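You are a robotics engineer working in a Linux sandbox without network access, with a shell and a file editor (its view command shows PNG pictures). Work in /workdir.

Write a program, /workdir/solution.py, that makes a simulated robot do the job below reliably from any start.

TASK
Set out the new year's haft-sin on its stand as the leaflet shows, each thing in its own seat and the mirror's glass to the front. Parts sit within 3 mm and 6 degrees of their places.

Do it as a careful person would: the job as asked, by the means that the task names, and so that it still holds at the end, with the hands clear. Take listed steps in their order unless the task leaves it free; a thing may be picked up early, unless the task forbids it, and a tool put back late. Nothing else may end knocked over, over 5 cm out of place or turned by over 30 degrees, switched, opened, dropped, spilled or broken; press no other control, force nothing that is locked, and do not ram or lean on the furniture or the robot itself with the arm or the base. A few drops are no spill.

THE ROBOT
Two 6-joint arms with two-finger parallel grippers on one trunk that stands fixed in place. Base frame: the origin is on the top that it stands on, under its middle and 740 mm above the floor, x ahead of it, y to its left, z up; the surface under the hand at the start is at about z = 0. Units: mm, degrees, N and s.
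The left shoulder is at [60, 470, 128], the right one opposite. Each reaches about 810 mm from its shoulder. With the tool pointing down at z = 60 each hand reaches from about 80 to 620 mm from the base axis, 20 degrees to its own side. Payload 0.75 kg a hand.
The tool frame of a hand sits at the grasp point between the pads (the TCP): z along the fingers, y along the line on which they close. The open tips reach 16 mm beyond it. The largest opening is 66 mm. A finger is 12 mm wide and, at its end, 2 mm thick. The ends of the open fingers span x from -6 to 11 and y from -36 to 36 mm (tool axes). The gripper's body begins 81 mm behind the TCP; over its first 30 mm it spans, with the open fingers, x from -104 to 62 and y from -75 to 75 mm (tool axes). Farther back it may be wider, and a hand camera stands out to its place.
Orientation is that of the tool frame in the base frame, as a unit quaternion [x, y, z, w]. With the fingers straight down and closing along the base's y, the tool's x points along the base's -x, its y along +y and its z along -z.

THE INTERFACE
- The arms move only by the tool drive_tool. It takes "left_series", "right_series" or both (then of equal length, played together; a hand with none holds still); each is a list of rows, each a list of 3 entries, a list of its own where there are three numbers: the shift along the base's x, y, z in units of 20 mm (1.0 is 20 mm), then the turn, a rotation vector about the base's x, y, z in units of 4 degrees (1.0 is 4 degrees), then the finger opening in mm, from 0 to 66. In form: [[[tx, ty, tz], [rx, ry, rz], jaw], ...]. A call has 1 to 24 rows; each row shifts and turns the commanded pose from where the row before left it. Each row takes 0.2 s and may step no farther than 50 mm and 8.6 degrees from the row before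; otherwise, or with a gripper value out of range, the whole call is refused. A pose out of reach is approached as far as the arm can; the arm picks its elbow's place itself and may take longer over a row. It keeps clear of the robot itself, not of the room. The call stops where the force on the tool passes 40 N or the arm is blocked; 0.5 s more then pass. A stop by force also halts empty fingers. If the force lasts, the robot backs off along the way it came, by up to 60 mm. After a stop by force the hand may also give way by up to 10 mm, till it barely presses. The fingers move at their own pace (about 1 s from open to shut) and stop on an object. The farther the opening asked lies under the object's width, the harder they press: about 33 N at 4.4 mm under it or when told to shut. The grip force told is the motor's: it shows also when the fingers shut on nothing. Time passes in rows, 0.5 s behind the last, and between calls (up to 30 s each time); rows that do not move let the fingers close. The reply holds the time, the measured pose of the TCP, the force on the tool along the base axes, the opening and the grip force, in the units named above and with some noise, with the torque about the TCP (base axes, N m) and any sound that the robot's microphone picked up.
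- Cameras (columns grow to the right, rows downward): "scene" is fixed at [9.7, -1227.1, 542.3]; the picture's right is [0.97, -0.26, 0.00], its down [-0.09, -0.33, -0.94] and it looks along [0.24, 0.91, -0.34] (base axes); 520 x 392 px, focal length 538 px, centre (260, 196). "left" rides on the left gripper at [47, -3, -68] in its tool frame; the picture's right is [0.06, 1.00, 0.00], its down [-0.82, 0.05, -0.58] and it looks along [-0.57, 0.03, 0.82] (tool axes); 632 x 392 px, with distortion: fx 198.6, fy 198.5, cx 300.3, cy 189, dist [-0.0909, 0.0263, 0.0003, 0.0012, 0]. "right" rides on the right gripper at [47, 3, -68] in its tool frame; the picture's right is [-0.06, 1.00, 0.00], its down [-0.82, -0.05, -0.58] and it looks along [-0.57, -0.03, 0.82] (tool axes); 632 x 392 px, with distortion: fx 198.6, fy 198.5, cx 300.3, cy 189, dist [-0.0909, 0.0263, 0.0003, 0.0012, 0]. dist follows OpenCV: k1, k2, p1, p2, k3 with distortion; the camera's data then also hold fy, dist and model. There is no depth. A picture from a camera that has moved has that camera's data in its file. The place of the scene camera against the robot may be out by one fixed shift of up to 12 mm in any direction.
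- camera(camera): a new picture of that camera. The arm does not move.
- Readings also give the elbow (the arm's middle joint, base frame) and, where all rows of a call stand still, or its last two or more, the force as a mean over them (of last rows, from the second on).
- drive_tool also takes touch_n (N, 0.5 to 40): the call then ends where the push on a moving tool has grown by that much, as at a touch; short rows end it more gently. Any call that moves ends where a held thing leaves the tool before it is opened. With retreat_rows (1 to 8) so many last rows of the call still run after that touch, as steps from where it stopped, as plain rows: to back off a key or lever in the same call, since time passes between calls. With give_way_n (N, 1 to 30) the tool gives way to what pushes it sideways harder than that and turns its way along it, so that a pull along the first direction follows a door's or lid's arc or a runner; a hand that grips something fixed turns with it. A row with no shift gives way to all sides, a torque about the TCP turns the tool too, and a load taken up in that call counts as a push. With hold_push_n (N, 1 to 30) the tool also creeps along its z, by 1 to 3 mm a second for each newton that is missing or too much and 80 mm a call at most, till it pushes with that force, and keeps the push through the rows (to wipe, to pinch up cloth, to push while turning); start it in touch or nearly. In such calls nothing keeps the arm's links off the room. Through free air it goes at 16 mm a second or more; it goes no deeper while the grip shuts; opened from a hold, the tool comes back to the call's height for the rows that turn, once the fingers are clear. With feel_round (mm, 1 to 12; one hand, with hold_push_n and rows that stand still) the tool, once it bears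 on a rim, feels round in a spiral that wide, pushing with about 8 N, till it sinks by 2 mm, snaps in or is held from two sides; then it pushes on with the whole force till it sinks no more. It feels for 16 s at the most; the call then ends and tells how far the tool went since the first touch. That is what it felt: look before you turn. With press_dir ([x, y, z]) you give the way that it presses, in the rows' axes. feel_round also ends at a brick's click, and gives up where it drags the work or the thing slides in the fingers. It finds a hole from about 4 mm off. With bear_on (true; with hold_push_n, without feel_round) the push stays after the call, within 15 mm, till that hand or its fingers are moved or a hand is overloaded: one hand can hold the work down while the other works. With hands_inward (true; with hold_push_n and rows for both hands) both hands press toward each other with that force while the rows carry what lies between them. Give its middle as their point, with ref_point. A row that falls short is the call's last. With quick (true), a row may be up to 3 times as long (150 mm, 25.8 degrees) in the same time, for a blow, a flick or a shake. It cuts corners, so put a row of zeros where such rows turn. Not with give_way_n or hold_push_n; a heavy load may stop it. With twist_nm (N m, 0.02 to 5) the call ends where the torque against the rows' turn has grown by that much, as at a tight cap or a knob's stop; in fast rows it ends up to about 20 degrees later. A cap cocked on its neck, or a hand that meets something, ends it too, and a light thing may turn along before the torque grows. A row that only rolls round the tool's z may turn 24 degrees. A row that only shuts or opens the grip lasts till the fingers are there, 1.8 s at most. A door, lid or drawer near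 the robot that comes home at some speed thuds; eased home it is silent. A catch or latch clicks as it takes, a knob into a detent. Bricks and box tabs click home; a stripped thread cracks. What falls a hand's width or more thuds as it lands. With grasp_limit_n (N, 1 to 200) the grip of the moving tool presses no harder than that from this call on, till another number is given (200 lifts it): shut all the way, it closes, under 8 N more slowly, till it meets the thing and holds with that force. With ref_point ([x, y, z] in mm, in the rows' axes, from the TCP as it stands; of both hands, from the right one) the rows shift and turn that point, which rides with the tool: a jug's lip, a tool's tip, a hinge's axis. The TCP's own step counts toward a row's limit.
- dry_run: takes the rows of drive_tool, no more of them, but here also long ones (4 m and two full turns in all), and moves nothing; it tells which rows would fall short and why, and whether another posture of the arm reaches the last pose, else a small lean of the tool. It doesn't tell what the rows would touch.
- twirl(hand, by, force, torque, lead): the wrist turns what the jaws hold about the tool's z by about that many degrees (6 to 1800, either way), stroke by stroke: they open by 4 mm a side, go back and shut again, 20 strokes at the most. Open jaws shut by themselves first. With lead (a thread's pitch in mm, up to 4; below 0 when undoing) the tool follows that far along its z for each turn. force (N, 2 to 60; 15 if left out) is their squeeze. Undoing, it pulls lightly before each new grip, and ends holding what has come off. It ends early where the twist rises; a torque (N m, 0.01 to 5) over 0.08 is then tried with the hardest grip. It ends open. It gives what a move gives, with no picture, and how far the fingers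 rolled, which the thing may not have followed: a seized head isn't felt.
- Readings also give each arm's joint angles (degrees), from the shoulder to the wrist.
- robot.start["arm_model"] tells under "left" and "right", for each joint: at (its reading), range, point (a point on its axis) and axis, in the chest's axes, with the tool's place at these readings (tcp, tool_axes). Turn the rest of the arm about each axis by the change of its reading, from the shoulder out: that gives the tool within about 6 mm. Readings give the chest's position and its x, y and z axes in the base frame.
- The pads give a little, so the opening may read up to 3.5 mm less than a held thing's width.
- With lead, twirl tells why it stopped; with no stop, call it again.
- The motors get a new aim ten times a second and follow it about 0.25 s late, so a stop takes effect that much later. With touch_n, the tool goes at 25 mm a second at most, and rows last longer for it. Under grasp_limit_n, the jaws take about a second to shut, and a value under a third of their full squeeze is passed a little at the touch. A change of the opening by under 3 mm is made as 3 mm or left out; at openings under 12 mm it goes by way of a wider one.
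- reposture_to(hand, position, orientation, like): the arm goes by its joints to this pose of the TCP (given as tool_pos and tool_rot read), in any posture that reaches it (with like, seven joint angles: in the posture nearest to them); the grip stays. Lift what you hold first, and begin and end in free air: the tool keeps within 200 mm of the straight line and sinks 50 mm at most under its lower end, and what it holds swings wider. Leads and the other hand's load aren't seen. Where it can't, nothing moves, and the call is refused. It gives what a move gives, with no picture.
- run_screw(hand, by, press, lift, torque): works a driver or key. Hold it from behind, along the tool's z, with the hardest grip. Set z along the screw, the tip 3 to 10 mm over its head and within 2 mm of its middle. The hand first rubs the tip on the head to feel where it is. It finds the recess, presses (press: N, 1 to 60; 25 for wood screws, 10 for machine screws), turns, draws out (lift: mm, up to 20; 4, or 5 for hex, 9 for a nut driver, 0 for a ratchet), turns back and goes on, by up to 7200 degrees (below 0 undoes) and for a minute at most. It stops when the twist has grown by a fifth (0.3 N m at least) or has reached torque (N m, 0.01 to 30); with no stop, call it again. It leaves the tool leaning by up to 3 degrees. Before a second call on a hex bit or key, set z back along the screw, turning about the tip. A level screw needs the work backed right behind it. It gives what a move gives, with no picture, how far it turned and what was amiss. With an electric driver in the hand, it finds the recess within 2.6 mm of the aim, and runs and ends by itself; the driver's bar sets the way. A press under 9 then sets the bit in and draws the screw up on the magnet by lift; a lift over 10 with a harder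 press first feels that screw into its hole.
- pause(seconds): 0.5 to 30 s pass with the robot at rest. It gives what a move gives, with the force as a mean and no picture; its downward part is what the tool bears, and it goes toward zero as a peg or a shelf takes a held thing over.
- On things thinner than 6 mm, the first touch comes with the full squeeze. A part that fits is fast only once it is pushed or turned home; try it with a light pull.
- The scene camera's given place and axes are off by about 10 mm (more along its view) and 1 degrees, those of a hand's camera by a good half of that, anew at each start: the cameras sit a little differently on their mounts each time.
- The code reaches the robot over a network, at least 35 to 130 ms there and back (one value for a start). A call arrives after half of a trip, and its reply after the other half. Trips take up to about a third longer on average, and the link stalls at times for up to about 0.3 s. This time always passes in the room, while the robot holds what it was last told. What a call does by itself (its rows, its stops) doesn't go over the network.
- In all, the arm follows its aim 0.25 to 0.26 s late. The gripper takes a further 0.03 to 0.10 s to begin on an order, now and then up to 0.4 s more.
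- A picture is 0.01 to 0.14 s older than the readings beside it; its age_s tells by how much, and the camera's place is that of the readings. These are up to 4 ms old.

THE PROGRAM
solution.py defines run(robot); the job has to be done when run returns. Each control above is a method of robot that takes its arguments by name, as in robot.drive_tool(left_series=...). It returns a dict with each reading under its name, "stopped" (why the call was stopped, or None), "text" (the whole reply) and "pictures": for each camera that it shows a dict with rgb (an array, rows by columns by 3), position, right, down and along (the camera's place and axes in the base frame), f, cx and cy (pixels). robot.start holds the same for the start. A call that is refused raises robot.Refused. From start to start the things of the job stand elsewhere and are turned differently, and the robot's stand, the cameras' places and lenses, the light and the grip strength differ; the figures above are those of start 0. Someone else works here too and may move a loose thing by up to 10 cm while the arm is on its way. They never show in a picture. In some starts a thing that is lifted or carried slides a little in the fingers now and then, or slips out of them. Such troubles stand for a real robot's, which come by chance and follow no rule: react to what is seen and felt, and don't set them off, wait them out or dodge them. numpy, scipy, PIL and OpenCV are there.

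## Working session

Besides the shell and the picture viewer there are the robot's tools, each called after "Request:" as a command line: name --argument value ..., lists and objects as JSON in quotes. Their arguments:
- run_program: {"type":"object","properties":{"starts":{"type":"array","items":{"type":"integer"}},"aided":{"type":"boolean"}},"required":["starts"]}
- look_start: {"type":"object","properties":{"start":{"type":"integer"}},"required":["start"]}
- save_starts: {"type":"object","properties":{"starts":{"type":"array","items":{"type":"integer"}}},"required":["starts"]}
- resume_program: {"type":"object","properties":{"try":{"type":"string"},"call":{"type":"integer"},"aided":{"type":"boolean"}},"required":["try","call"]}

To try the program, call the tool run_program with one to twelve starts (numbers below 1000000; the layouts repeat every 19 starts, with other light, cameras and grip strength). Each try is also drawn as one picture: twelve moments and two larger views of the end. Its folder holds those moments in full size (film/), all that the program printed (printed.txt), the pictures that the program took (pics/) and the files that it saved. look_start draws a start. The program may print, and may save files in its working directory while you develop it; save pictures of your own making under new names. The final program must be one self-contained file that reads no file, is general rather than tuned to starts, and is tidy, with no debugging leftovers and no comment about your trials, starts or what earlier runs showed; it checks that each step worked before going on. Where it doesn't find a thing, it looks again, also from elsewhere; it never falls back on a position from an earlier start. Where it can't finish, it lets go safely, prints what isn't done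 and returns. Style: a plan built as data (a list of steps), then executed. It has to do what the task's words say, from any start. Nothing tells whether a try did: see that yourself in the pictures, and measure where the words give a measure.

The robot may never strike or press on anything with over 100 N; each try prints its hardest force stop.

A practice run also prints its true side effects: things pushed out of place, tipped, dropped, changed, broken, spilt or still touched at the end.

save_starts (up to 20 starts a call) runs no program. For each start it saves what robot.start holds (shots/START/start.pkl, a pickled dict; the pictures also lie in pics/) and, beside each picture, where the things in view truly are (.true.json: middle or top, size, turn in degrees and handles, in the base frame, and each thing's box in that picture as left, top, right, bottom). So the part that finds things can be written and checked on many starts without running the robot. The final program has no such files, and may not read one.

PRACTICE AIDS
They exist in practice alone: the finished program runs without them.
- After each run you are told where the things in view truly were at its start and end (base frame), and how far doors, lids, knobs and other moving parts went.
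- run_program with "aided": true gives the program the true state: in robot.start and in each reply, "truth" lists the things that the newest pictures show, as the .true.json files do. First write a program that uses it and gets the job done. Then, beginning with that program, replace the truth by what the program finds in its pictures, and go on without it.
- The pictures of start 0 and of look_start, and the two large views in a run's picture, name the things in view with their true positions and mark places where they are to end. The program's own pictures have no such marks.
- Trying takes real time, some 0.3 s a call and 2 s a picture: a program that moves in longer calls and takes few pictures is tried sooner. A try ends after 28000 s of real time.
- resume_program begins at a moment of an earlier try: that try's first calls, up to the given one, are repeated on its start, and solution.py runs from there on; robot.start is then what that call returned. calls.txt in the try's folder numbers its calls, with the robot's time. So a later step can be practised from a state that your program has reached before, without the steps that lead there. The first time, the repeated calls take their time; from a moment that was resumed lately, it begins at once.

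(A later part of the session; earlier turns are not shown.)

```bash
cd /workdir; cat src/e_see.py src/f_plan.py
```

```text
# --------------------------------------------------------------- calibration

@dataclass
class Sighting:
    """The stand or the fingers as a view showed them, and how far to trust that."""
    view: View
    seen: np.ndarray
    weight: np.ndarray

    @classmethod
    def of(cls, view, camera, fit, slack):
        doubt = 6 * inverse(fit.information + 1e-4 * np.eye(6)) + np.diag(np.square(np.repeat(slack, 3)))
        return cls(view, inverse(camera) @ fit.pose, np.linalg.cholesky(inverse(doubt)).T)


def sight_fingers(arm, view, span):
    """Finds the fingertips in a view, within a span of where the arm's camera expects them."""
    eye, shape, pose = arm.eye(), finger_shape(view.jaw, FINGERTIP), np.eye(4)
    close = copy.copy(view)
    close.pose = eye
    looks = [(close, view.inside)]
    for reach, spacing, blur in ((span, 2, 2.5), (3, 1, 1)):
        steps = lattice([reach] * 3 + [0] * 3, spacing)
        pose = ranked(looks, shape, pose, nudged(pose, steps), blur)[0]
    fit = fit_edges(looks, shape, pose, [5, 5, 5, 1, 1, 2], (4, 3, 2, 2))
    note('  fingers',arm.side,fit.hits,fit.share,offset(fit.pose,np.eye(4))) #D
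    return Sighting.of(view, eye, fit, (0.8, 0.8)) if fit.share > 0.7 else None


def sight_stand(view, guess, span, things=()):
    """Finds the stand in a view whose direction may be out by some degrees."""
    looks, pose = [(view, view.unhidden((t.kind.shape, t.pose) for t in things))], guess
    for spans, spacings, blur in (([0, 0, 0, span, span, span], 1.2, 3),
                                  ([0, 0, 2 * span, 1.8, 1.8, 1.8], [1, 1, 4, 0.6, 0.6, 0.6], 1.5)):
        steps = nudged(view.pose, lattice(spans, spacings)) @ inverse(view.pose)
        pose = ranked(looks, STAND, pose, steps @ pose, blur)[0]
    fit = fit_edges(looks, STAND, pose, [15, 15, 15, 4, 4, 4], (6, 5, 4, 3, 3, 2, 2))
    note('  stand',fit.hits,fit.share,offset(fit.pose,guess)) #D
    return Sighting.of(view, view.pose, fit, (0.4, 0.08)) if fit.share > 0.6 and fit.hits > 120 else None


def level_pose(x, y, yaw):
    return frame((x, y, 0), turn(Z, yaw))


def yaw_of(pose):
    return np.degrees(np.arctan2(pose[..., 1, 0] - pose[..., 0, 1], pose[..., 0, 0] + pose[..., 1, 1]))


def calibrate(arms, stand, of_stand, of_fingers):
    """Fits the arms' flaws and the stand's pose to the sightings; returns that pose."""
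    def errors(values):
        pose, found = level_pose(*values[:3]), [values[2:3] / 5]
        for arm, flaws in zip(arms, values[3:].reshape(len(arms), -1)):
            found.append(flaws / FLAW_SPREAD)
            eye = arm.eye(flaws)
            for sightings, origin in ((of_stand[arm], pose), (of_fingers[arm], np.eye(4))):
                if sightings:
                    joints = np.array([s.view.joints for s in sightings])
                    tools = arm.tool_at(joints, flaws) if origin is pose else np.eye(4)
                    misses = offset(tools @ eye @ [s.seen for s in sightings], origin)
                    found.append(([s.weight for s in sightings] @ misses[..., None]).ravel())
        return np.concatenate(found)

    values = np.r_[stand[:2, 3], yaw_of(stand), np.ravel([arm.flaws for arm in arms])]
    for loss in ("soft_l1", "cauchy"):
        values = least_squares(errors, values, loss=loss, f_scale=2.5, max_nfev=20).x
    note('calibrated',values[:3],np.percentile(abs(errors(values)),[50,90,100]),'\n',values[3:].reshape(2,-1)) #D
    for arm, flaws in zip(arms, values[3:].reshape(len(arms), -1)):
        arm.flaws = flaws
    return level_pose(*values[:3])


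# ------------------------------------------------------------ finding things

STAND_SIGNS = [("wood", np.vstack([rectangle(-95, 95, -155, 155, 30)[::5], spots((60, 30))])),
               ("not wood", rectangle(-135, 135, -195, 195, 25)[::5])]


def resemblance(looks, signs, poses):
    """How well the pictures show the signs' colours for a thing at each pose, from 0 to 1."""
    score = np.ones(len(poses))
    for colour, points in signs:
        world, hits, seen = carry(poses, points), 0, 0.1 * len(points)
        for view, free in looks:
            pixels, rays = view.project(world), world - view.pose[:3, 3]
            weight = lookup(free, pixels) * (rays[..., 2] ** 2 / (rays ** 2).sum(-1)) ** 2
            alike = np.max([view.like(name, pixels) for name in colour.removeprefix("not ").split(" or ")], 0)
            hits += (alike * weight).sum(1)
            seen += weight.sum(1)
        score *= 1 - hits / seen if colour.startswith("not ") else np.sqrt(hits / seen)
    return score


def grid(xs, ys, spacing):
    x, y = np.meshgrid(np.arange(*xs, spacing), np.arange(*ys, spacing))
    return np.c_[x.ravel(), y.ravel(), np.zeros(x.size)]


def rough_stand(views):
    """The stand's pose as one arm's views show it by its colour, or None."""
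    looks = [(view, view.unhidden()) for view in views]
    places = grid((200, 500), (-250, 250), 12)
    poses = frame(places[:, None], turn(Z, np.arange(-16, 17, 4))).reshape(-1, 4, 4)
    score = resemblance(looks, STAND_SIGNS, poses)
    note('rough stand',score.max(),offset(poses[score.argmax()],np.eye(4))) #D
    return poses[score.argmax()] if score.max() > 0.3 else None


def measure(looks, kind, guess, spread, search, hidden=(-np.inf,)):
    """Fits a thing's outline, starting from the best few poses up to `search` from the guess."""
    shape, pivot, fits = sunk(kind.shape, *hidden), Z * kind.hold, []
    spacing = np.repeat([1.7, np.degrees(4 / max(kind.height, kind.radius))], 3)
    for spun in guess @ frame(rotation=turn(Z, kind.spins)):
        poses = ranked(looks, shape, spun, nudged(spun, lattice(search, spacing), pivot), 1.4)
        for _ in range(max(4 // len(kind.spins), 1)):
            if len(poses):
                fits.append(fit_edges(looks, shape, poses[0], spread, (3, 2, 2), spun, pivot))
                poses = poses[length(offset(poses, poses[0], pivot) / spacing, axis=1) > 1.9]
    return max(fits, key=lambda fit: fit.merit)


def clearest(looks, point, count):
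    return sorted(looks, key=lambda look: -clearness(*look, point))[:count]


def hunt(looks, kind, places):
    """The pose of a round thing that stands or lies on one of these places, or None."""
    (colours, _), = body = kind.body
    core = np.max([resemblance(looks, [(colours, ring(0.4 * kind.radius, z, count=4))], frame(places))
                   for z in (kind.radius, kind.height / 2)], 0)
    places = places[np.argsort(-core)[:min((core > 0.4).sum(), 250)]]
    if not len(places):
        return None
    poses = np.array([shifted(rest, places) for rest in kind.rests()])
    scores = np.array([resemblance(looks, body, each) for each in poses])
    poses, scores = poses[np.arange(len(poses)), scores.argmax(1)], scores.max(1)
    looks, guesses = clearest(looks, carry(poses[scores.argmax()], Z * kind.height / 2), 2), []
    for pose in poses[(scores > 0.8 * scores.max()) | (poses[:, 2, 2] > 0.99)]:
        near = nudged(pose, lattice([8, 8, 3, 0, 0, 0], [2, 2, 3, 1, 1, 1]))
        edges = edge_scores(looks, kind.shape, pose, near, 1.6)
        guesses.append((edges.max(), near[edges.argmax()]))
    guesses = [pose for _, pose in sorted(guesses, key=lambda guess: -guess[0])]
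    standing = measure(looks, kind, max(guesses, key=lambda pose: pose[2, 2]), [6, 6, 3, 1, 1, 4], [3, 3, 3, 0, 0, 0])
    lying = [measure(looks, kind, pose, [6, 6, 3, 6, 6, 6], [1.5, 1.5, 0, 0, 0, 0]) for pose in guesses[:8]]
    fit = surest(standing, max(lying, key=lambda fit: fit.merit))
    colours = resemblance(looks, body, fit.pose[None])[0]
    note('  hunt',kind.name,len(guesses),fit.share,fit.hits,colours,scores.max(),'%.0f'%standing.merit,['%.0f:%.0f'%(f.merit,angle_between(f.pose[:3,2],fit.pose[:3,2])) for f in lying],carry(fit.pose,Z*kind.height/2),fit.pose[:3,2],truth(kind,fit.pose)) #D
    return fit.pose if fit.hits > 20 and fit.share > 0.5 and colours > 0.35 else None


def candidates(looks, kind, places):
    """(merit, thing) for the likeliest of these places for a kind of thing."""
    colour, points = kind.signs[0]
    middle = [(0, 0, np.mean(points, 0)[2])]
    poses = frame(places[resemblance(looks, [(colour, middle)], frame(places)) > 0.35])
    score = resemblance(looks, kind.signs, poses)
    for _ in range(kind.count + 2):
        if not (score > 0.15).any():
            return
        best = poses[score.argmax()]
        fit = measure(clearest(looks, carry(best, middle[0]), 3), kind, best, [8, 8, 3, 1, 1, 8], [8, 8, 3, 0, 0, 0])
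        colours = resemblance(looks, kind.signs, fit.pose[None])[0]
        note('    cand',kind.name,fit.pose[:3,3],score.max(),colours,fit.share,fit.hits) #D
        yield max(score.max(), colours) * fit.share, Thing(kind, fit.pose)
        score[length(poses[:, :3, 3] - best[:3, 3], axis=1) < 30] = 0


def clearness(view, free, point):
    """How well a view shows the surroundings of a point."""
    around = point + ring(25, 0, count=8)
    ray = point - view.pose[:3, 3]
    return lookup(free, view.project(around)).mean() ** 2 * -ray[2] / length(ray) ** 2


def apart(a, b):
    """Whether two things can both be where they were seen."""
    room = sum(thing.kind.radius if thing.kind.round else 8 for thing in (a, b))
    return length(a.place[:2] - b.place[:2]) > 0.7 * room


def find_things(looks, wanted, places, others):
    """The things of the wanted kinds (named once for each) that the pictures show."""
    found = [each for kind in dict.fromkeys(wanted) for each in candidates(looks, kind, places)]
    wanted, things = list(wanted), []
    for merit, thing in sorted(found, key=lambda each: -each[0]):
        if merit > 0.15 and thing.kind in wanted and all(apart(thing, t) for t in [*things, *others]):
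            wanted.remove(thing.kind)
            things.append(thing)
            note('  found',thing.kind.name,thing.place,merit) #D
    return things


# ------------------------------------------------------------- keeping clear

PINCH = np.array([3.9, 0, 12])  # the point of the tool between the fingertips
REACH = 585                     # how far from its shoulder a wrist is taken
CRUISE = 105                    # an empty hand stays this high, over whatever may have been moved
HAND_BALLS = np.array([(x, y, -82, 16) for x in (-11, 11) for y in range(-60, 61, 20)]
                      + [(52, 0, -76, 13), (35, 0, -92, 17), (-80, 0, -116, 29), (-45, 0, -108, 24)]
                      + [(0, 0, z, 34) for z in (-115, -145, -175, -200)], float)


def slab(pose, half_x, half_y, top, radius=0.0, bottom=-1000.0, at=(0, 0)):
    """An obstacle: an upright block with rounded corners; with no sides left, a post."""
    return (*carry(pose, (*at, 0))[:2], np.radians(yaw_of(pose)), half_x, half_y, radius, bottom, top)


def post(place, radius, top, bottom=-1000.0):
    return slab(frame(place), 0, 0, top, radius, bottom)


def slabs_of(thing):
    kind, pose = thing.kind, thing.pose
    if not kind.round:
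        return [slab(pose, 7, half, pose[2, 3] + top) for half, top in ((50, 122), (38, 140), (18, 151))]
    if not thing.toppled:
        return [post(thing.middle, kind.radius, pose[2, 3] + kind.height)]
    middles = carry(pose, np.outer(np.linspace(0.15, 0.85, 5) * kind.height, Z))
    return [post(middle, kind.radius, thing.heights.max()) for middle in middles]


def load_balls(kind):
    if not kind.round:
        return np.array([(0, y, z, 6) for z, half in zip(range(6, 150, 12), [20, 20] + [44] * 7 + [38, 30, 15])
                         for y in np.linspace(-half, half, 9)])
    return np.array([(*point, 0) for z in np.linspace(0, kind.height, 5) for point in ring(kind.radius, z, count=12)])


def body_balls(arm, joints, jaw, loaded=True):
    """Middles and radii of balls that fill an arm, its hand and its load."""
    cuts = np.array([FINGERTIP[0], FINGERTIP[1], (-45, -24, 26, 5, 30), (-68, -26, 26, 6, 38)])
    along = [np.interp(np.arange(-66, 16, 9), cuts[::-1, 0], column[::-1]) for column in cuts.T]
    fingers = [(x, side * (jaw / 2 + y), z, 0) for z, x0, x1, y0, y1 in zip(*along) for side in (1, -1)
               for x, y in ((x0, y0), (x1, y0), (x0, y1), (x1, y1), ((x0 + x1) / 2, y1))]
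    balls = np.vstack([fingers, HAND_BALLS])
    if arm.load and loaded:
        load = load_balls(arm.load.kind)
        balls = np.vstack([balls, np.c_[carry(arm.grip, load[:, :3]), load[:, 3]]])
    tools = arm.tool_at(joints)
    wrist, elbow = carry(tools, -HAND * Z), arm.linkage.elbow(joints)
    forearm = np.stack([wrist + part * (elbow - wrist) for part in np.linspace(0.12, 1, 8)], -2)
    return (np.concatenate([carry(tools, balls[:, :3]), forearm], -2), np.r_[balls[:, 3], [38] * 8])


def gaps(middles, radii, obstacles):
    """For each obstacle, how near each set of balls comes to it."""
    found = []
    for x, y, yaw, half_x, half_y, radius, bottom, top in obstacles:
        dx, dy, z = middles[..., 0] - x, middles[..., 1] - y, middles[..., 2]
        beside = np.hypot((abs(dx * np.cos(yaw) + dy * np.sin(yaw)) - half_x).clip(0),
                          (abs(dy * np.cos(yaw) - dx * np.sin(yaw)) - half_y).clip(0)) - radius
        above = np.maximum(z - top, bottom - z)
        gap = np.hypot(beside.clip(0), above.clip(0)) + np.maximum(beside, above).clip(None, 0)
        found.append((gap - radii).min(1))
    return np.array(found)


def clearance(middles, radii, obstacles):
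    return gaps(middles, radii, obstacles).min(0)


def allowed(joints):
    return ((joints > JOINT_LOW) & (joints < JOINT_HIGH)).all(-1)


def strain(arm, poses):
    """How awkward tool poses are for an arm; infinite where it can't take them."""
    joints = arm.joints_for(poses)
    stretch = length(carry(poses, -HAND * Z) - arm.linkage.shoulder, axis=-1)
    cost = (((stretch - 510) / 35).clip(0) ** 2 + (joints[..., 3] / 45) ** 2 + (joints[..., 5] / 110) ** 2
            + ((45 - joints[..., 4]) / 15).clip(0) ** 2 + ((joints[..., 2] - 150) / 15).clip(0) ** 2)
    return np.where(allowed(joints), cost, np.inf)


def swing(arm, start, end, parts):
    """Poses between two, with the wrist going round the shoulder and the hand's slope kept."""
    def split(pose):
        wrist = carry(pose, -HAND * Z) - arm.linkage.shoulder
        bearing = np.degrees(np.arctan2(wrist[1], wrist[0]))
        heading = np.degrees(np.arctan2(-pose[0, 1], pose[1, 1]))
        values = [bearing, length(wrist[:2]), wrist[2], (heading - bearing + 180) % 360 - 180]
        return np.array(values), turn(Z, -heading) @ pose[:3, :3]

    (a, slope_a), (b, slope_b) = split(start), split(end)
    bearing, out, up, heading = (a + np.outer(parts, b - a)).T
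    rotation = turn(Z, bearing + heading) @ from_rotvec(np.outer(parts, to_rotvec(slope_b @ slope_a.T))) @ slope_a
    wrist = arm.linkage.shoulder + turn(Z, bearing)[..., 0] * out[:, None] + np.outer(up, Z)
    return frame(wrist + HAND * rotation[..., 2], rotation)


def extent(arm, start, end):
    """The length of a swing, with a degree counted as 4 mm."""
    poses = swing(arm, start, end, np.linspace(0, 1, 5))
    return length(offset(poses[1:], poses[:-1]) * np.repeat([1, 4], 3), axis=1).sum()


def raised(arm, pose, level):
    """The pose lifted to a level, and drawn toward the shoulder if that is out of reach."""
    pose = shifted(pose, Z * max(level - pose[2, 3], 0))
    wrist = carry(pose, -HAND * Z) - arm.linkage.shoulder
    out = length(wrist[:2])
    excess = max(out - np.sqrt(max(REACH ** 2 - wrist[2] ** 2, 0)), 0)
    return shifted(pose, -excess * wrist * [1, 1, 0] / out)


def routes(arm, start, goal):
    """Ways from start to goal as lists of poses: up and over first, then round about."""
    levels = np.arange(max(min(start[2, 3], goal[2, 3]), 0 if arm.load else CRUISE), 340, 22)
    ends = [(raised(arm, start, level), raised(arm, goal, level)) for level in levels]
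    for out, back in ends:
        yield [start, out, back, goal]
    for detour in (50, 100, 160):
        for (out, back), part in itertools.product(ends[::2], (0.5, 0.8, 0.2)):
            for aside in ring(detour, 0, count=8):
                yield [start, out, shifted(swing(arm, out, back, [part])[0], aside), back, goal]


def plan_route(arm, goal, obstacles, jaw, room=16):
    """The first route that leaves room all the way (less only near its ends), else the roomiest."""
    ends = np.array([arm.tool, goal])
    at_ends = clearance(*body_balls(arm, arm.joints_for(ends), jaw), obstacles)
    best, best_spare = None, -np.inf
    for route in routes(arm, *ends):
        poses = np.vstack([swing(arm, a, b, np.linspace(0, 1, int(extent(arm, a, b) / 10) + 2)[1:])
                           for a, b in zip(route, route[1:])])
        away = length(poses[:, None, :2, 3] - ends[:, :2, 3], axis=2)
        joints = arm.joints_for(poses)
        if not allowed(joints[length(poses[:, :3, 3] - ends[0, :3, 3], axis=1) > 30]).all():
            continue
        wanted = np.minimum((at_ends - 1 + 0.2 * away).min(1), room)
        spare = (clearance(*body_balls(arm, joints, jaw), obstacles) - wanted).min()
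        if spare > best_spare:
            best, best_spare = route, spare
        if spare >= 0:
            break
    note('  route',arm.side,best_spare,at_ends,*[p[:3,3].round() for p in best or []]) #D
    if best_spare < -0.6 * room:
        raise NoWay(f"the {arm.side} arm has no clear way")
    return best


def follow(arm, route, pace):
    """Drives a route at about `pace` mm to a row, easing in and out of each leg."""
    path = []
    for a, b in zip(route, route[1:]):
        size = extent(arm, a, b)
        if size > 1:
            rows = int(size / pace + np.sqrt(size) / 4) + 2
            parts = np.r_[np.linspace(0, 1, rows + 1)[1:], 1]
            path.extend(arm.joints_for(swing(arm, a, b, (parts + (1 - np.cos(np.pi * parts)) / 2) / 2)))
    if path:
        arm.steer(path[:-1])


def viewpoints(arm, target, distances, obstacles, ahead=9, room=22):
    """Clear tool poses whose camera has a point `ahead` degrees off the fingers' way, with their strain."""
    toward = target - arm.linkage.shoulder
    bearing = np.degrees(np.arctan2(toward[1], toward[0]))
    heading, lean, distance = np.array(list(itertools.product(range(-75, 76, 15), range(-10, 41, 10), distances))).T
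    rotation = pointing(bearing + heading, lean)
    camera = target - pointing(bearing + heading, lean + ahead)[..., 2] * distance[:, None]
    poses = frame(camera - rotation @ arm.mount[:3, 3], rotation)
    cost = strain(arm, poses)
    good = (cost < 6) & (clearance(*body_balls(arm, arm.joints_for(poses), OPEN), obstacles) > room)
    return poses[good], cost[good]


def varied(arm, poses, cost, count):
    """Some of the poses: the easiest, and then those that differ most from the ones chosen."""
    chosen, joints = list(np.argsort(cost)[:1]), arm.joints_for(poses) * [3, 2, 1, 1.5, 1.5, 0.5]
    while 0 < len(chosen) < min(count, len(poses)):
        unlike = length(joints[:, None] - joints[chosen], axis=2).min(1)
        chosen.append(np.argmax(unlike / (1 + 0.1 * cost)))
    return poses[chosen]
```

```bash
cd /workdir; cat src/g_work.py src/i_job.py
```

```text
# ------------------------------------------------------------- the workplace

# Where the left hand looks the table over from: x, y, heading and lean; the right one mirrors it.
SURVEY = [(330, 400, 0, -5), (200, 330, -20, -20), (170, 200, -30, -15), (260, 130, 0, -10),
          (360, 110, -10, 5), (430, 150, 10, 10), (440, 330, -20, 8), (420, 470, 10, 5),
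          (300, 480, 30, -5)]
OTHER_TOURS = [(20, 45), (-35, -30)]  # the shifts of that round when it has to be made again
TABLE = ((20, 570), (-640, 640))
# What stays behind where some things stood: half depth, half width, top and corner radius.
HOLDERS = {CANDLE: (0, 0, 23, 14), MIRROR: (17, 37, 23), RED_EGG: (0, 0, 12, 18), BLUE_EGG: (0, 0, 12, 18)}


class Workplace:
    """The two arms, and what they have seen of the table."""

    def __init__(self, robot):
        self.arms = [Arm(robot, side) for side in ("left", "right")]
        self.stand, self.things, self.holders, self.surveyed = level_pose(336, 0, 0), [], [], False
        Rec.job=self #D

    def other(self, arm):
        return self.arms[arm is self.arms[0]]

    def nearest(self, place):
        """The arms, the one on the side of a place first."""
        return sorted(self.arms, key=lambda arm: length(arm.linkage.shoulder - place))

    def fixtures(self, floor):
        """The stand, the furniture and the robot's own trunk, as obstacles; the table comes first."""
        stand = self.stand
        found = [slab(stand, 2000, 2000, floor if self.surveyed else 175),
                 slab(stand, 108, 168, BOARD_TOP), slab(stand, 32, 168, STEP_TOP, at=(76, 0)),
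                 post((-10, 0, 0), 60, 50), post((-10, 0, 0), 45, 1000)]
        found += [slab(stand, 0, 0, 40, 20, at=(0, side * CUP_Y)) for side in (1, -1)]
        found += [slab(np.eye(4), 200, 2000, top, at=(200 + x, 0)) for x, top in ((583, 90), (610, 170), (655, 500))]
        for each in self.arms:
            found += [post(each.linkage.shoulder, 100, 25), post(each.linkage.shoulder, 72, 165)]
        return found + self.holders

    def clutter(self, *without, floor=TRAY_TOP):
        """The fixtures and all things but some, as obstacles."""
        return self.fixtures(floor) + [s for thing in self.things if thing not in without for s in slabs_of(thing)]

    def obstacles(self, arm):
        """All that an arm has to keep clear of, the other arm included."""
        other = self.other(arm)
        middles, radii = body_balls(other, other.joints, other.jaw)
        return self.clutter(arm.load) + [
            post(middle, radius + 8, middle[2] + radius + 8, middle[2] - radius - 8)
            for number, (middle, radius) in enumerate(zip(middles, radii)) if radius > 0 or number % 9 == 0]

    def travel(self, arm, goal):
        arm.anchor()
        route = plan_route(arm, goal, self.obstacles(arm), max(arm.opening, arm.jaw))
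        follow(arm, route, 22 if arm.load else 32)

    def aside(self, arm):
        return frame((280, 450 * np.sign(arm.linkage.shoulder[1]), 260), pointing(0, 0))

    def park(self, arm):
        if length(arm.tool[:3, 3] - self.aside(arm)[:3, 3]) > 40:
            self.travel(arm, self.aside(arm))

    def tour(self, arm, shift=(0, 0)):
        """Pictures of an arm's half of the table."""
        side, views, arm.jaw = np.sign(arm.linkage.shoulder[1]), [], OPEN
        self.park(self.other(arm))
        for x, y, heading, lean in SURVEY:
            self.travel(arm, frame((x + shift[0], side * (y + shift[1]), 255), pointing(side * heading, lean)))
            views.append(arm.look())
        return views

    def visit(self, place, distances, count):
        """Brings one hand after the other to some viewpoints on a place, and yields it at each."""
        for arm in self.nearest(place):
            self.park(self.other(arm))
            arm.jaw = OPEN
            for pose in varied(arm, *viewpoints(arm, place, distances, self.obstacles(arm)), count):
                with suppress(NoWay):
                    self.travel(arm, pose)
                    yield arm

    def study_stand(self, arm):
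        """Pictures of an arm's half of the table and of the stand, and the stand's rough pose."""
        views = []
        for shift in [(0, 0)] + OTHER_TOURS:
            views += self.tour(arm, shift)
            if (stand := rough_stand(views)) is not None:
                break
        else:
            raise Trouble("the stand isn't to be seen")
        poses = varied(arm, *viewpoints(arm, carry(stand, BOARD_TOP * Z), (250, 300), self.obstacles(arm)), 8)
        for pose, jaw in zip(sorted(poses, key=lambda p: arm.joints_for(p)[5]), itertools.cycle((45, 25, OPEN))):
            arm.jaw = jaw
            self.travel(arm, pose)
            views.append(arm.look())
        arm.jaw = OPEN
        return views, stand

    def survey(self):
        """Calibrates both arms on the stand, and finds the things."""
        for arm in self.arms:
            arm.reposture(self.aside(arm))
        views, guesses = {}, {}
        of_stand, of_fingers = {arm: [] for arm in self.arms}, {arm: [] for arm in self.arms}
        for arm in self.arms:
            views[arm], guesses[arm] = self.study_stand(arm)
        self.stand = guesses[self.arms[0]]
        for finger_span, stand_span in ((12, 9), (0, 2)):
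            for arm in self.arms:
                of_fingers[arm] = [s for view in views[arm][-6:] if (s := sight_fingers(arm, view, finger_span))]
            calibrate(self.arms, self.stand, of_stand, of_fingers)
            for arm in self.arms:
                located = [arm.locate(view) for view in views[arm]]
                guess = self.stand if of_stand[arm] else guesses[arm]
                near = [view for view in located if clearness(view, view.unhidden(), guess[:3, 3]) > 0]
                of_stand[arm] = [s for view in near if (s := sight_stand(view, guess, stand_span))]
            self.stand = calibrate(self.arms, self.stand, of_stand, of_fingers)
        note('sightings',[(len(of_stand[a]),len(of_fingers[a])) for a in self.arms]) #D
        if not all(len(of_stand[arm]) > 2 and of_fingers[arm] for arm in self.arms):
            raise Trouble("the arms can't be calibrated")
        self.take_stock([arm.locate(view) for arm in self.arms for view in views[arm]])
        self.search_table()
        self.holders = [slab(t.pose, *HOLDERS[t.kind]) for t in self.things if t.kind in HOLDERS]
        self.surveyed = True

    def floor(self, xs, ys):
        """Places on the table, the tray and the stand."""
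        places = grid(xs, ys, 4)
        on_step = carry(inverse(self.stand), places)[:, 0] > 44
        places[:, 2] = np.where(self.on_stand(places), np.where(on_step, STEP_TOP, BOARD_TOP), TRAY_TOP / 2)
        return places

    def on_stand(self, places):
        return (abs(carry(inverse(self.stand), places)[..., :2]) < (112, 172)).all(-1)

    def missing(self):
        """The kinds of things that aren't known, once for each thing."""
        return [kind for kind in KINDS for _ in range(kind.count - sum(t.kind is kind for t in self.things))]

    def take_stock(self, views):
        """Takes up the missing things that these views show."""
        places = self.floor(*TABLE)
        looks = [(view, view.unhidden()) for view in views]
        self.things += find_things(looks, self.missing(), places[~self.on_stand(places)], self.things)

    def search_table(self):
        """Looks the table over again, from other places, while something is missing."""
        for shift in OTHER_TOURS:
            if self.missing():
                views = [view for arm in self.arms for view in self.tour(arm, shift)]
                self.take_stock(views)
                for kind in self.missing():
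                    thing = Thing(kind, self.stand)
                    self.things += [thing] * self.spot(thing, views, 700)

    def spot(self, thing, views, span=150):
        """Seeks a thing round where it was, however it lies; tells whether the views show it."""
        others = [t for t in self.things if t is not thing]
        looks = [(view, view.unhidden((t.kind.shape, t.pose) for t in others)) for view in views]
        places = self.floor(*[np.clip((at - span, at + span), *ends) for at, ends in zip(thing.middle, TABLE)])
        if thing.kind.round:
            pose = hunt(looks, thing.kind, places)
        else:
            pose = next((found.pose for found in find_things(looks, [thing.kind], places, others)), None)
        thing.pose = thing.pose if pose is None else pose
        return pose is not None

    def find_again(self, thing):
        """Looks for a thing from one place after another; it counts as missing till it is seen."""
        self.things.remove(thing)
        for arm in self.visit(thing.middle * (1, 1, 0), (200, 250), 3):
            if self.spot(thing, [arm.look()]):
                self.things.append(thing)
                return


# ------------------------------------------------------------------- the job

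@dataclass(eq=False)
class Step:
    """One thing to set out, on the stand or in what an earlier step has set there."""
    name: str
    kind: Kind
    place: tuple      # of its foot
    depth: float      # how far that is under the seat's rim
    snug: bool = True
    base: str = None


def in_board(name, kind, x, y):
    return Step(name, kind, (x, y, BOARD_TOP - SEAT_DEPTH), SEAT_DEPTH)


PLAN = [
    Step("left candlestick", STICK, (BACK_ROW, STICK_Y, STEP_TOP - SEAT_DEPTH), SEAT_DEPTH),
    Step("right candlestick", STICK, (BACK_ROW, -STICK_Y, STEP_TOP - SEAT_DEPTH), SEAT_DEPTH),
    Step("left candle", CANDLE, (0, 0, 51.5), 15, base="left candlestick"),
    Step("right candle", CANDLE, (0, 0, 51.5), 15, base="right candlestick"),
    Step("mirror", MIRROR, (BACK_ROW, 0, STEP_TOP - 13.5), 13.5),
    in_board("oleaster bowl", OLEASTER_BOWL, MIDDLE_ROW, -76),
    in_board("sprout bowl", SPROUT_BOWL, MIDDLE_ROW, 0),
    in_board("pudding bowl", PUDDING_BOWL, MIDDLE_ROW, 76),
    Step("blue egg", BLUE_EGG, (0, -CUP_Y, 29), 10.5, snug=False),
    Step("red egg", RED_EGG, (0, CUP_Y, 29), 10.5, snug=False),
    in_board("purple bowl", PURPLE_BOWL, FRONT_ROW, -114),
    in_board("coin bowl", COIN_BOWL, FRONT_ROW, -38),
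    in_board("yellow bowl", YELLOW_BOWL, FRONT_ROW, 38),
    in_board("sumac bowl", SUMAC_BOWL, FRONT_ROW, 114),
    Step("garlic", GARLIC, (0, 0, 11.5), 22.7, snug=False, base="purple bowl"),
    Step("apple", APPLE, (0, 0, 11.5), 22.7, snug=False, base="yellow bowl"),
]
STEPS = {step.name: step for step in PLAN}

ATTEMPTS = 9                      # to move one thing, each with a new grip
RELAY = ((70, 180), (-130, 131))  # where one arm may set a thing down for the other
RELAY_COST = 7.0


class Job(Handler):
    """Works through the plan, and gets over what goes wrong."""

    def __init__(self, robot):
        super().__init__(robot)
        self.done = {}     # the things that sit in their seats, by the names of the steps
        self.shunned = []  # (thing, arm, grip) that came to nothing

    def seat(self, step):
        base = self.done.get(step.base)
        origin = base.pose if base else self.seat(STEPS[step.base]).pose if step.base else self.stand
        return Seat(upright(origin @ frame(step.place)), step.depth, step.snug, base)

    def thing_for(self, step):
        """The nearest thing of a step's kind that isn't set out yet."""
        if step.kind in self.missing():
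            self.search_table()
        loose = [t for t in self.things if t.kind is step.kind and t not in self.done.values()]
        place = self.seat(step).pose[:3, 3]
        return min(loose, key=lambda thing: length(thing.place - place), default=None)

    def free_spots(self, thing, room, count):
        """The roomiest places between the arms, with at least some room round them."""
        places = grid(*RELAY, 22)
        spare = clearance(places[:, None] + Z * 10, room, self.clutter(thing)[1:])
        order = np.argsort(abs(places[:, 1]) / 10 - spare.clip(0, 40))
        return places[order[spare[order] > 6][:count]]

    def stops(self, thing):
        """Where a thing can be stood for a while."""
        if thing.kind.stands:
            return [Seat(frame(place)) for place in self.free_spots(thing, thing.kind.radius, 5)]
        return [Seat(thing.home, 15, True)] if thing.home is not None and thing.home[2, 2] > 0.99 else []

    def beds(self, thing, tilt):
        """Ways to lay a thing down on its side."""
        kind = thing.kind
        return [Seat(shifted(kind.resting(turn(Z, heading) @ turn(Y, tilt)), place))
                for place in self.free_spots(thing, max(kind.radius, kind.height / 2), 1)
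                for heading in range(0, 360, 45)]

    def choose(self, thing, seat, direct):
        """(arm, grip, where to) for the best way to bring a thing to, or toward, its seat; or None."""
        def costs(where, pose=thing.pose):
            grip, price = grips(Thing(thing.kind, pose))
            return np.array([self.stances_at(arm, thing, where, grip)[1] + price / 2 for arm in self.arms])

        def cheapest(start, ends):
            return min((costs(start, start.pose) + costs(end, start.pose)).min() for end in ends)

        take, stops, grip = costs(Seat(settled(thing))), self.stops(thing), grips(thing)[0]
        for failed, arm, held in self.shunned:
            take[self.arms.index(arm)] += 5 * (failed is thing) * (length(offset(grip, held)[:, 3:], axis=1) < 12)
        ways = [(take + costs(seat), seat)] if direct and not (thing.toppled and thing.kind.stands) else []
        if all(cost.min() > RELAY_COST for cost, _ in ways) and (thing.toppled or thing.kind.stands):
            ways += [(take + costs(stop) + RELAY_COST + cheapest(stop, [seat]), stop) for stop in stops]
        if all(cost.min() > 3 * RELAY_COST for cost, _ in ways) and thing.toppled:
            ends = stops[:2] if thing.kind.stands else stops + [seat]
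            ways += [(take + costs(bed) + 3 * RELAY_COST + cheapest(bed, ends), bed)
                     for bed in self.beds(thing, min(angle_between(thing.pose[:3, 2], Z), 92)) if ends]
        cost, target = min(ways, key=lambda way: way[0].min(), default=(np.array(np.inf), None))
        if np.isinf(cost.min()):
            return None
        side, number = np.unravel_index(cost.argmin(), cost.shape)
        note('choose',thing.kind.name,self.arms[side].side,cost.min(),'direct',target is seat,'lean',angle_between(grip[number][:3,2],-Z),target.pose[:3,3],target.pose[:3,2]) #D
        return self.arms[side], grip[number], target

    def move(self, thing, arm, grip, target):
        """Moves a thing with one grip; returns the arms whose cameras are then on it."""
        try:
            self.pick(arm, thing, grip)
            return self.put(arm, target)
        except Trouble as trouble:
            if not isinstance(trouble, Moved) and not arm.slipped:
                self.shunned.append((thing, arm, grip))
            raise

    def set_back(self, arm):
        """Sets the load down where it came from, or wherever else it can."""
        thing = arm.load
        for seat in [Seat(thing.home)] * thing.kind.stands + self.stops(thing) + self.beds(thing, 90):
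            with suppress(NoWay):
                self.put(arm, seat)
                return
        raise Trouble(f"there is no place to set the {thing.kind.name} down")

    def recover(self):
        """Frees both hands after a Trouble, and looks for what has been lost."""
        for arm in self.arms:
            if arm.slipped:
                self.lost.append(arm.load)
                arm.load = None
            if not arm.load and arm.jaw == 0:
                arm.set_jaw(arm.opening + 12)
            if clearance(*body_balls(arm, arm.joints[None], arm.opening), self.obstacles(arm)) < 12:
                arm.glide(shifted(arm.tool, Z * 35), pace=6, free=False)
            if arm.load:
                self.set_back(arm)
        while self.lost:
            self.find_again(self.lost.pop())

    def perform(self, step, direct=True):
        """Brings a step's thing to its seat, or else only to a free spot."""
        note('STEP',step.name,direct) #D
        troubled = False
        for _ in range(ATTEMPTS):
            try:
                if troubled:
                    self.recover()
                troubled, thing, seat = False, self.thing_for(step), self.seat(step)
                way = thing and self.choose(thing, seat, direct)
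                if not way:
                    note('TROUBLE','no way' if thing else 'not found') #D
                    print(f"{step.name}: " + ("neither hand has room for it" if thing else "it isn't to be seen"))
                    return
                watchers = self.move(thing, *way)
                if way[-1] is seat:
                    if not self.check(watchers, thing, seat):
                        raise Trouble(f"the {thing.kind.name} doesn't sit right")
                    self.done[step.name] = thing
                if step.name in self.done or not direct:
                    return
            except Trouble as trouble:
                note('TROUBLE',trouble) #D
                print(f"{step.name}: {trouble}")
                troubled = True
        with suppress(Trouble):
            self.recover()

    def behind_stand(self, step):
        """Whether the candles and the mirror, once set out, would bar the way to a step's thing."""
        places = [carry(inverse(self.stand), t.place) for t in self.things if t.kind is step.kind]
        return step.kind.stands and step.kind is not STICK and any(x > 108 and abs(y) < 190 for x, y, _ in places)

    def review(self):
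        """Looks at all that is set out once more, and strikes off what doesn't sit."""
        note('STEP','review') #D
        views = [self.look_by_stand(arm) for arm in self.visit(carry(self.stand, Z * 40), (220, 260), 2)]
        for name, thing in list(self.done.items()):
            seat, pose = self.seat(STEPS[name]), thing.pose
            if not self.sits(views, thing, seat):
                thing.pose = pose
                if not self.check([], thing, seat):
                    note('STRUCK',name) #D
                    del self.done[name]

    def work(self):
        self.survey()
        for step in filter(self.behind_stand, PLAN):
            self.perform(step, direct=False)
        for last_round in (False, True):
            for step in PLAN:
                if any(arm.load for arm in self.arms):
                    raise Trouble("a hand can't be freed")
                if step.name not in self.done and (step.base is None or step.base in self.done):
                    self.perform(step)
            if not last_round:
                self.review()

    def finish(self):
        """Lets go of what is still held, as low as can be, and takes the hands away."""
        for arm in self.arms:
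            with suppress(Trouble):
                if arm.load:
                    with suppress(Trouble):
                        arm.send([shifted(arm.command, -Z * arm.load.place[2])], touch_n=6)
                    self.let_go(arm)
        for arm in self.arms * 2:
            with suppress(Trouble):
                self.park(arm)


def run(robot):
    job = Job(robot)
    try:
        job.work()
    except Trouble as trouble:
        print(f"Giving up: {trouble}")
    job.finish()
    left = [step.name for step in PLAN if step.name not in job.done]
    print("Not done: " + ", ".join(left) if left else "The haft-sin is set out.")
```

```bash
cd /workdir; cat src/h_hand.py
```

```text
# ------------------------------------------------------------------ handling

class Moved(Trouble):
    """A thing isn't where the hand went to take it."""


@dataclass
class Seat:
    """Where a thing is to stand."""
    pose: np.ndarray
    depth: float = 0    # how far its foot is then under a rim
    snug: bool = False  # whether that rim fits the foot closely
    base: Thing = None  # the thing that it stands in

    @property
    def hidden(self):
        """Up to what height the seat hides a thing, and through how wide a mouth that part shows."""
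        return self.depth + 2, 23 if self.base and not self.snug else 0


LEANS = np.arange(-20, 56, 5)
TOPPLED_LEANS = np.r_[-140:-20:10, 30:141:10]
SPINS = frame(rotation=turn(Z, np.arange(0, 360, 10)))


def grips(thing):
    """The ways to hold a thing, as its poses in the tool's axes, and what each costs."""
    kind, leans = thing.kind, TOPPLED_LEANS if thing.toppled else LEANS
    heading, lean = np.array(list(itertools.product([0] if kind.round else [90, -90], leans))).T
    tools = frame(Z * kind.hold, pointing(heading, lean)) @ frame(-PINCH)
    return inverse(tools), (lean / 18) ** 2 * (not thing.toppled)


def drop_for(grip, seat):
    """How far above its seat a thing is let go, so that the fingertips stay over the rim."""
    z, x0, x1, _, _ = FINGERTIP[0]
    tips = carry(inverse(grip), [(x0, 0, z), (x1, 0, z)])
    return (seat.depth + 1.5 - tips[..., 2].min(-1)).clip(0)


def upright(pose, pivot=ORIGIN):
    return nudged(pose, np.r_[ORIGIN, to_rotvec(righting(pose[:3, 2]))], pivot)


def settled(thing):
    """A thing's pose, upright unless it was seen to lean clearly."""
    leaning = angle_between(thing.pose[:3, 2], Z) > 5
    return thing.pose if leaning else upright(thing.pose, Z * thing.kind.hold)


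def turned_like(seat, pose, kind):
    """The seat's pose for a thing, with a round one keeping the way that it is turned."""
    if not kind.round:
        return seat
    return frame(seat[:3, 3], righting(pose[:3, 2], seat[:3, 2]) @ pose[:3, :3])


def hover(thing):
    """How far above its grip the open hand is clear of a thing."""
    return thing.heights.max() - carry(thing.pose, Z * thing.kind.hold)[2] + 32


def stances(arm, kind, pose, grip, obstacles):
    """For each grip, the best tool pose that holds a thing at a pose, and what it costs."""
    tools = pose[..., None, :, :] @ (SPINS if kind.round else SPINS[:1]) @ inverse(grip)[:, None]
    cost = np.maximum(strain(arm, tools), strain(arm, shifted(tools, Z * 45)) - 2)
    near = cost < 25
    if near.any():
        balls = body_balls(arm, arm.joints_for(tools[near]), min(kind.width + 12, OPEN), loaded=False)
        gap = gaps(*balls, obstacles)
        cost[near] += np.where(gap.min(0) > 1, (((14 - gap) / 5).clip(0) ** 2).sum(0), np.inf)
    cost[~near] = np.inf
    return tools[np.arange(len(grip)), cost.argmin(1)], cost.min(1)


class Handler(Workplace):
    """Picks things up and puts them down, going by the hands' cameras."""

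    def __init__(self, robot):
        super().__init__(robot)
        self.lost = []

    def stances_at(self, arm, thing, seat, grip):
        poses = shifted(seat.pose, np.outer(drop_for(grip, seat), Z))
        floor = min(TRAY_TOP, Thing(thing.kind, seat.pose).heights.min() - 1.5)
        return stances(arm, thing.kind, poses, grip, self.clutter(thing, seat.base, floor=floor))

    def stance(self, arm, thing, seat, grip):
        tools, cost = self.stances_at(arm, thing, seat, grip[None])
        note('  stance',cost,arm.joints_for(tools[0])) #D
        if np.isinf(cost[0]):
            raise NoWay(f"the {arm.side} hand has no room for the {thing.kind.name}")
        return tools[0]

    def unhidden(self, view, thing=None):
        """A look at a thing, or at the stand: the view, and its pixels that nothing nearer covers."""
        eye = view.pose[:3, 3]
        distance = length(thing.middle - eye) if thing else np.inf
        bodies = [(t.kind.shape, t.pose) for t in self.things if length(t.middle - eye) < distance]
        bodies += [(finger_shape(arm.opening, part), arm.tool) for arm in self.arms for part in FINGER_PARTS
                   if length(arm.tool - view.tool) > 50]
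        return view, view.unhidden(bodies)

    def look_by_stand(self, arm):
        """Takes a picture, and corrects the arm's pose by where it shows the stand."""
        arm.correction = np.eye(4)
        view = arm.look()
        fit = fit_edges([self.unhidden(view)], STAND, self.stand, [3, 3, 3, 0.5, 0.5, 0.5], (5, 4, 3, 2, 2))
        note('  drift',fit.share,fit.hits,offset(fit.pose,self.stand)) #D
        if fit.share > 0.5:
            arm.correction = self.stand @ inverse(fit.pose)
        return arm.locate(view)

    def watch(self, view, thing, search, edge_on=False):
        """Measures a loose thing anew; it is a Trouble if it isn't there."""
        kind, looks = thing.kind, [self.unhidden(view, thing)]
        if thing.toppled and search > 5:
            self.spot(thing, [view], 25)
        tilt = 4 if thing.toppled else 0.3
        if edge_on:
            fit = measure(looks, kind, settled(thing), [8, 0.05, 0.05, 0.01, 0.3, 4], [search, 0, 0, 0, 0, 0])
        else:
            fit = measure(looks, kind, settled(thing), [8, 8, 2, tilt, tilt, 4], [search, search, 3, 0, 0, 0])
            fit = surest(fit, measure(looks, kind, fit.pose, [4] * 6, [1.5, 1.5, 0, 5, 5, 0]))
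        colours = resemblance(looks, kind.body if thing.toppled else kind.signs, fit.pose[None])[0]
        note('  watch',kind.name,fit.share,fit.hits,colours,offset(fit.pose,thing.pose,Z*kind.hold),fit.pose[:3,3],truth(kind,fit.pose)) #D
        there = fit.hits >= 20 and fit.share > (0.4 if colours > 0.3 else 0.55 if edge_on else 0.65)
        if not there or fit.share < 0.72 and kind.round:
            if self.spot(thing, [view], 100):
                there &= length(offset(thing.pose, fit.pose, Z * kind.hold)[:2]) < 5
            elif not there:
                self.lost.append(thing)
        if not there:
            raise Moved(f"the {kind.name} isn't where it was")
        thing.pose = fit.pose

    def watch_neighbours(self, view, thing):
        """Finds the things round one that have been moved since they were seen."""
        for other in self.things:
            if other is not thing and length(other.place - thing.place) < 160 and not self.on_stand(other.place):
                look = self.unhidden(view, other)
                if clearness(*look, other.middle) > 0.002 and resemblance([look], other.kind.signs, other.pose[None]) < 0.1:
                    note('  neighbour',other.kind.name,other.place,truth(other.kind,other.pose)) #D
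                    self.spot(other, [view])

    def watch_load(self, arm, views, hidden=(-np.inf,)):
        """Measures how a thing lies in the hand, where it may have slid; a flat one takes a second camera."""
        thing, kind, tool = arm.load, arm.load.kind, arm.tool
        thing.pose = tool @ arm.grip
        if not kind.round and len(views) == 1:
            return
        looks = [(copy.copy(view), self.unhidden(view, thing)[1]) for view in views]
        for view, _ in looks:
            view.pose = inverse(tool) @ view.pose
        fit = measure(looks, kind, arm.first_grip, [1.5, 0.7, 1.5, 0.6, 0.8, 0.6], [3, 0, 3, 0, 0, 0], hidden)
        slid = measure(looks, kind, arm.grip, [6, 1, 6, 4, 8, 2], [8, 0, 8, 5, 12, 0], hidden)
        note('  load',fit.share,fit.hits,'%.0f/%.0f'%(fit.merit,slid.merit),offset(surest(fit,slid).pose,arm.grip,Z*kind.hold),carry(surest(fit,slid).pose,Z*kind.hold),truth(kind,tool@fit.pose)) #D
        if surest(fit, slid) is slid and slid.share > 0.6:
            fit, arm.first_grip = slid, slid.pose
        if fit.share > 0.3:
            arm.grip, thing.pose = fit.pose, tool @ fit.pose
        elif hidden[0] < 0:
            raise Trouble(f"the {kind.name} can't be made out in the {arm.side} hand")

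    def face(self, arm, target):
        """Brings an empty hand to where it sees a point from the front; tells whether it got there."""
        arm.jaw = OPEN
        poses, cost = viewpoints(arm, target, (160, 190, 220, 260), self.obstacles(arm), ahead=26, room=28)
        sight = target - carry(poses, arm.mount[:3, 3])
        distance = length(sight, axis=1)
        cost += 12 * length(sight / distance[:, None] - (0.8, 0, -0.6), axis=1) + distance / 40
        for pose in poses[np.argsort(cost)[:3]]:
            with suppress(NoWay):
                self.travel(arm, pose)
                return True
        return False

    def pick(self, arm, thing, grip):
        kind = thing.kind
        self.park(self.other(arm))
        arm.correction = np.eye(4)
        if not kind.round and self.face(arm, thing.middle):
            self.watch(arm.look(), thing, 10)
        arm.jaw = min(kind.width + 22, OPEN)
        tool = self.stance(arm, thing, Seat(settled(thing)), grip)
        self.travel(arm, shifted(tool, Z * hover(thing)))
        for rise, search in ((hover(thing) - 18, 10), (0, 3)):
            view = arm.look()
            self.watch(view, thing, search, edge_on=not kind.round)
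            if rise:
                self.watch_neighbours(view, thing)
                self.stance(arm, thing, Seat(settled(thing)), grip)
            tool = turned_like(settled(thing), tool @ grip, kind) @ inverse(grip)
            if length(offset(tool, arm.tool)[3:]) > 16:
                raise Moved(f"the {kind.name} lies otherwise than it seemed")
            for _ in range(3):
                arm.glide(shifted(tool, Z * rise))
                miss = offset(shifted(tool, Z * rise), arm.tool, PINCH)
                note('  glide',miss) #D
                if length(miss[:2]) < 1.6 and abs(miss[2]) < 1.8 + rise / 6:
                    break
        if thing.home is None or kind.stands and not self.on_stand(thing.place):
            thing.home = settled(thing)
        arm.set_jaw(0, grasp_limit_n=kind.squeeze)
        note('  shut',arm.opening,Rec.last[arm.side+'_finger_force']) #D
        if not -6 < arm.opening - kind.width < 4:
            raise Trouble(f"the {kind.name} wasn't gripped")
        arm.load, arm.grip = thing, inverse(arm.tool) @ thing.pose
        arm.grip[1, 3] -= carry(arm.grip, Z * kind.hold)[1]
        arm.first_grip = arm.grip
        arm.glide(shifted(arm.tool, Z * 38), pace=6)
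        self.watch_load(arm, [arm.look()])

    def sight(self, arm, watchers, seat, hidden=(-np.inf,)):
        """Measures the load and its seat in the same pictures; returns the pose that the load is to have."""
        by_stand = self.on_stand(seat.pose[:3, 3])
        views = [self.look_by_stand(each) if by_stand else each.look() for each in watchers]
        self.watch_load(arm, views, hidden)
        goal, base = seat.pose, seat.base
        if base:
            looks = [self.unhidden(view, base) for view in views]
            fit = measure(looks, base.kind, base.pose, [1, 1, 0.3, 0.2, 0.2, 1], [0] * 6, [SEAT_DEPTH])
            note('  base',fit.share,fit.hits,offset(fit.pose,base.pose)) #D
            goal = upright(fit.pose @ inverse(base.pose) @ goal)
        return turned_like(goal, arm.load.pose, arm.load.kind)

    def aim(self, arm, watchers, seat):
        """Brings the load's foot just above its seat; returns the height that it is to come down to."""
        for rounds in range(3):
            goal = shifted(self.sight(arm, watchers, seat), Z * drop_for(arm.grip, seat))
            entry, foot = shifted(goal, Z * (seat.depth - 2) * seat.snug), arm.grip[:3, 3]
            miss = entry[:2, 3] - arm.landing(arm.joints, foot, entry[2, 3])
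            note('  aim',miss,'up',arm.load.place[2]-entry[2,3],'tilt',angle_between(arm.load.pose[:3,2],goal[:3,2]),'drop',drop_for(arm.grip,seat)) #D
            if rounds and length(miss) < 0.5 + 0.2 * rounds:
                break
            arm.line_up(entry @ inverse(arm.grip), foot, 9, 0.5)
        return goal[2, 3]

    def press_home(self, arm, watchers, seat, bottom):
        """Lowers the load till it is stopped; tells whether it is then down in its seat."""
        foot, drop, rim = arm.grip[:3, 3], drop_for(arm.grip, seat), bottom + seat.depth
        caught = seat.snug and arm.lower(foot, rim - 6.5) > rim - 3
        if not caught:
            height = arm.lower(foot, bottom if drop else bottom - 3)
            if height > bottom + 1.2:
                height = arm.lower(foot, bottom if drop else height - 5)
            caught = seat.snug and height > bottom + 3.5
        if caught:
            note('  caught',arm.load.place[2]-bottom) #D
            arm.feel_round()
        height = arm.load.place[2]
        miss = carry(inverse(self.sight(arm, watchers, seat, seat.hidden)), arm.load.place) - Z * drop
        note('  down',height-bottom,'seen',miss,'tilt',angle_between(arm.load.pose[:3,2],Z)) #D
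        return miss[2] < 3.5 and (seat.snug or length(miss[:2]) < 2)

    def put(self, arm, seat):
        """Sets the load into a seat and lets go; returns the arms whose cameras are on it."""
        thing, kind = arm.load, arm.load.kind
        above = seat.depth + 24 - drop_for(arm.grip, seat)
        self.travel(arm, shifted(self.stance(arm, thing, seat, arm.grip), Z * above))
        watchers = [arm]
        if not kind.round and self.face(self.other(arm), seat.pose[:3, 3] + Z * 60):
            watchers.append(self.other(arm))
        for _ in range(4):
            bottom = self.aim(arm, watchers, seat)
            if self.press_home(arm, watchers, seat, bottom):
                break
            arm.glide(shifted(arm.tool, Z * (bottom + seat.depth * seat.snug + 12 - thing.place[2])), free=False)
            arm.anchor()
        else:
            raise Trouble(f"the {kind.name} doesn't go into its seat")
        self.let_go(arm)
        thing.pose = turned_like(seat.pose, thing.pose, kind)
        return watchers

    def let_go(self, arm):
        """Takes the pressure off, opens the fingers and lifts the hand clear."""
        thing, arm.load = arm.load, None
        arm.steer(arm.joints, still=1)
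        arm.set_jaw(thing.kind.width + 10)
        arm.glide(shifted(arm.tool, Z * hover(thing)))

    def sits(self, views, thing, seat):
        """Whether these views show a thing in its seat."""
        kind, looks = thing.kind, [self.unhidden(view, thing) for view in views]
        guess = turned_like(seat.pose, thing.pose, kind)
        fit = measure(looks, kind, guess, [1, 1, 0.7, 0.7, 0.7, 3], [1.5, 1.5, 0, 0, 0, 0], seat.hidden)
        free = measure(looks, kind, guess, [5, 5, 5, 8, 8, 3], [3, 3, 5, 5, 5, 0], seat.hidden)
        note('  check',fit.share,fit.hits,'%.0f/%.0f'%(fit.merit,free.merit),offset(fit.pose,guess,Z*kind.height/2),offset(free.pose,guess,Z*kind.height/2),truth(kind,fit.pose)) #D
        fit = surest(fit, free)
        miss = offset(fit.pose, turned_like(seat.pose, fit.pose, kind), Z * kind.height / 2)
        if fit.share < 0.4 or fit.hits < 12:
            return False
        thing.pose = fit.pose
        return length(miss[:2]) < 2.4 and abs(miss[2]) < 3.2 and length(miss[3:]) < 4.5

    def check(self, watchers, thing, seat):
        """Whether a thing sits in its seat; in doubt, it is looked at from other places too."""
        views = [self.look_by_stand(arm) for arm in watchers]
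        if views and self.sits(views, thing, seat):
            return True
        for arm in itertools.islice(self.visit(seat.pose[:3, 3] + Z * thing.kind.height / 2, (130, 160, 200), 2), 2):
            views.append(self.look_by_stand(arm))
            if self.sits(views, thing, seat):
                return True
        return False
```

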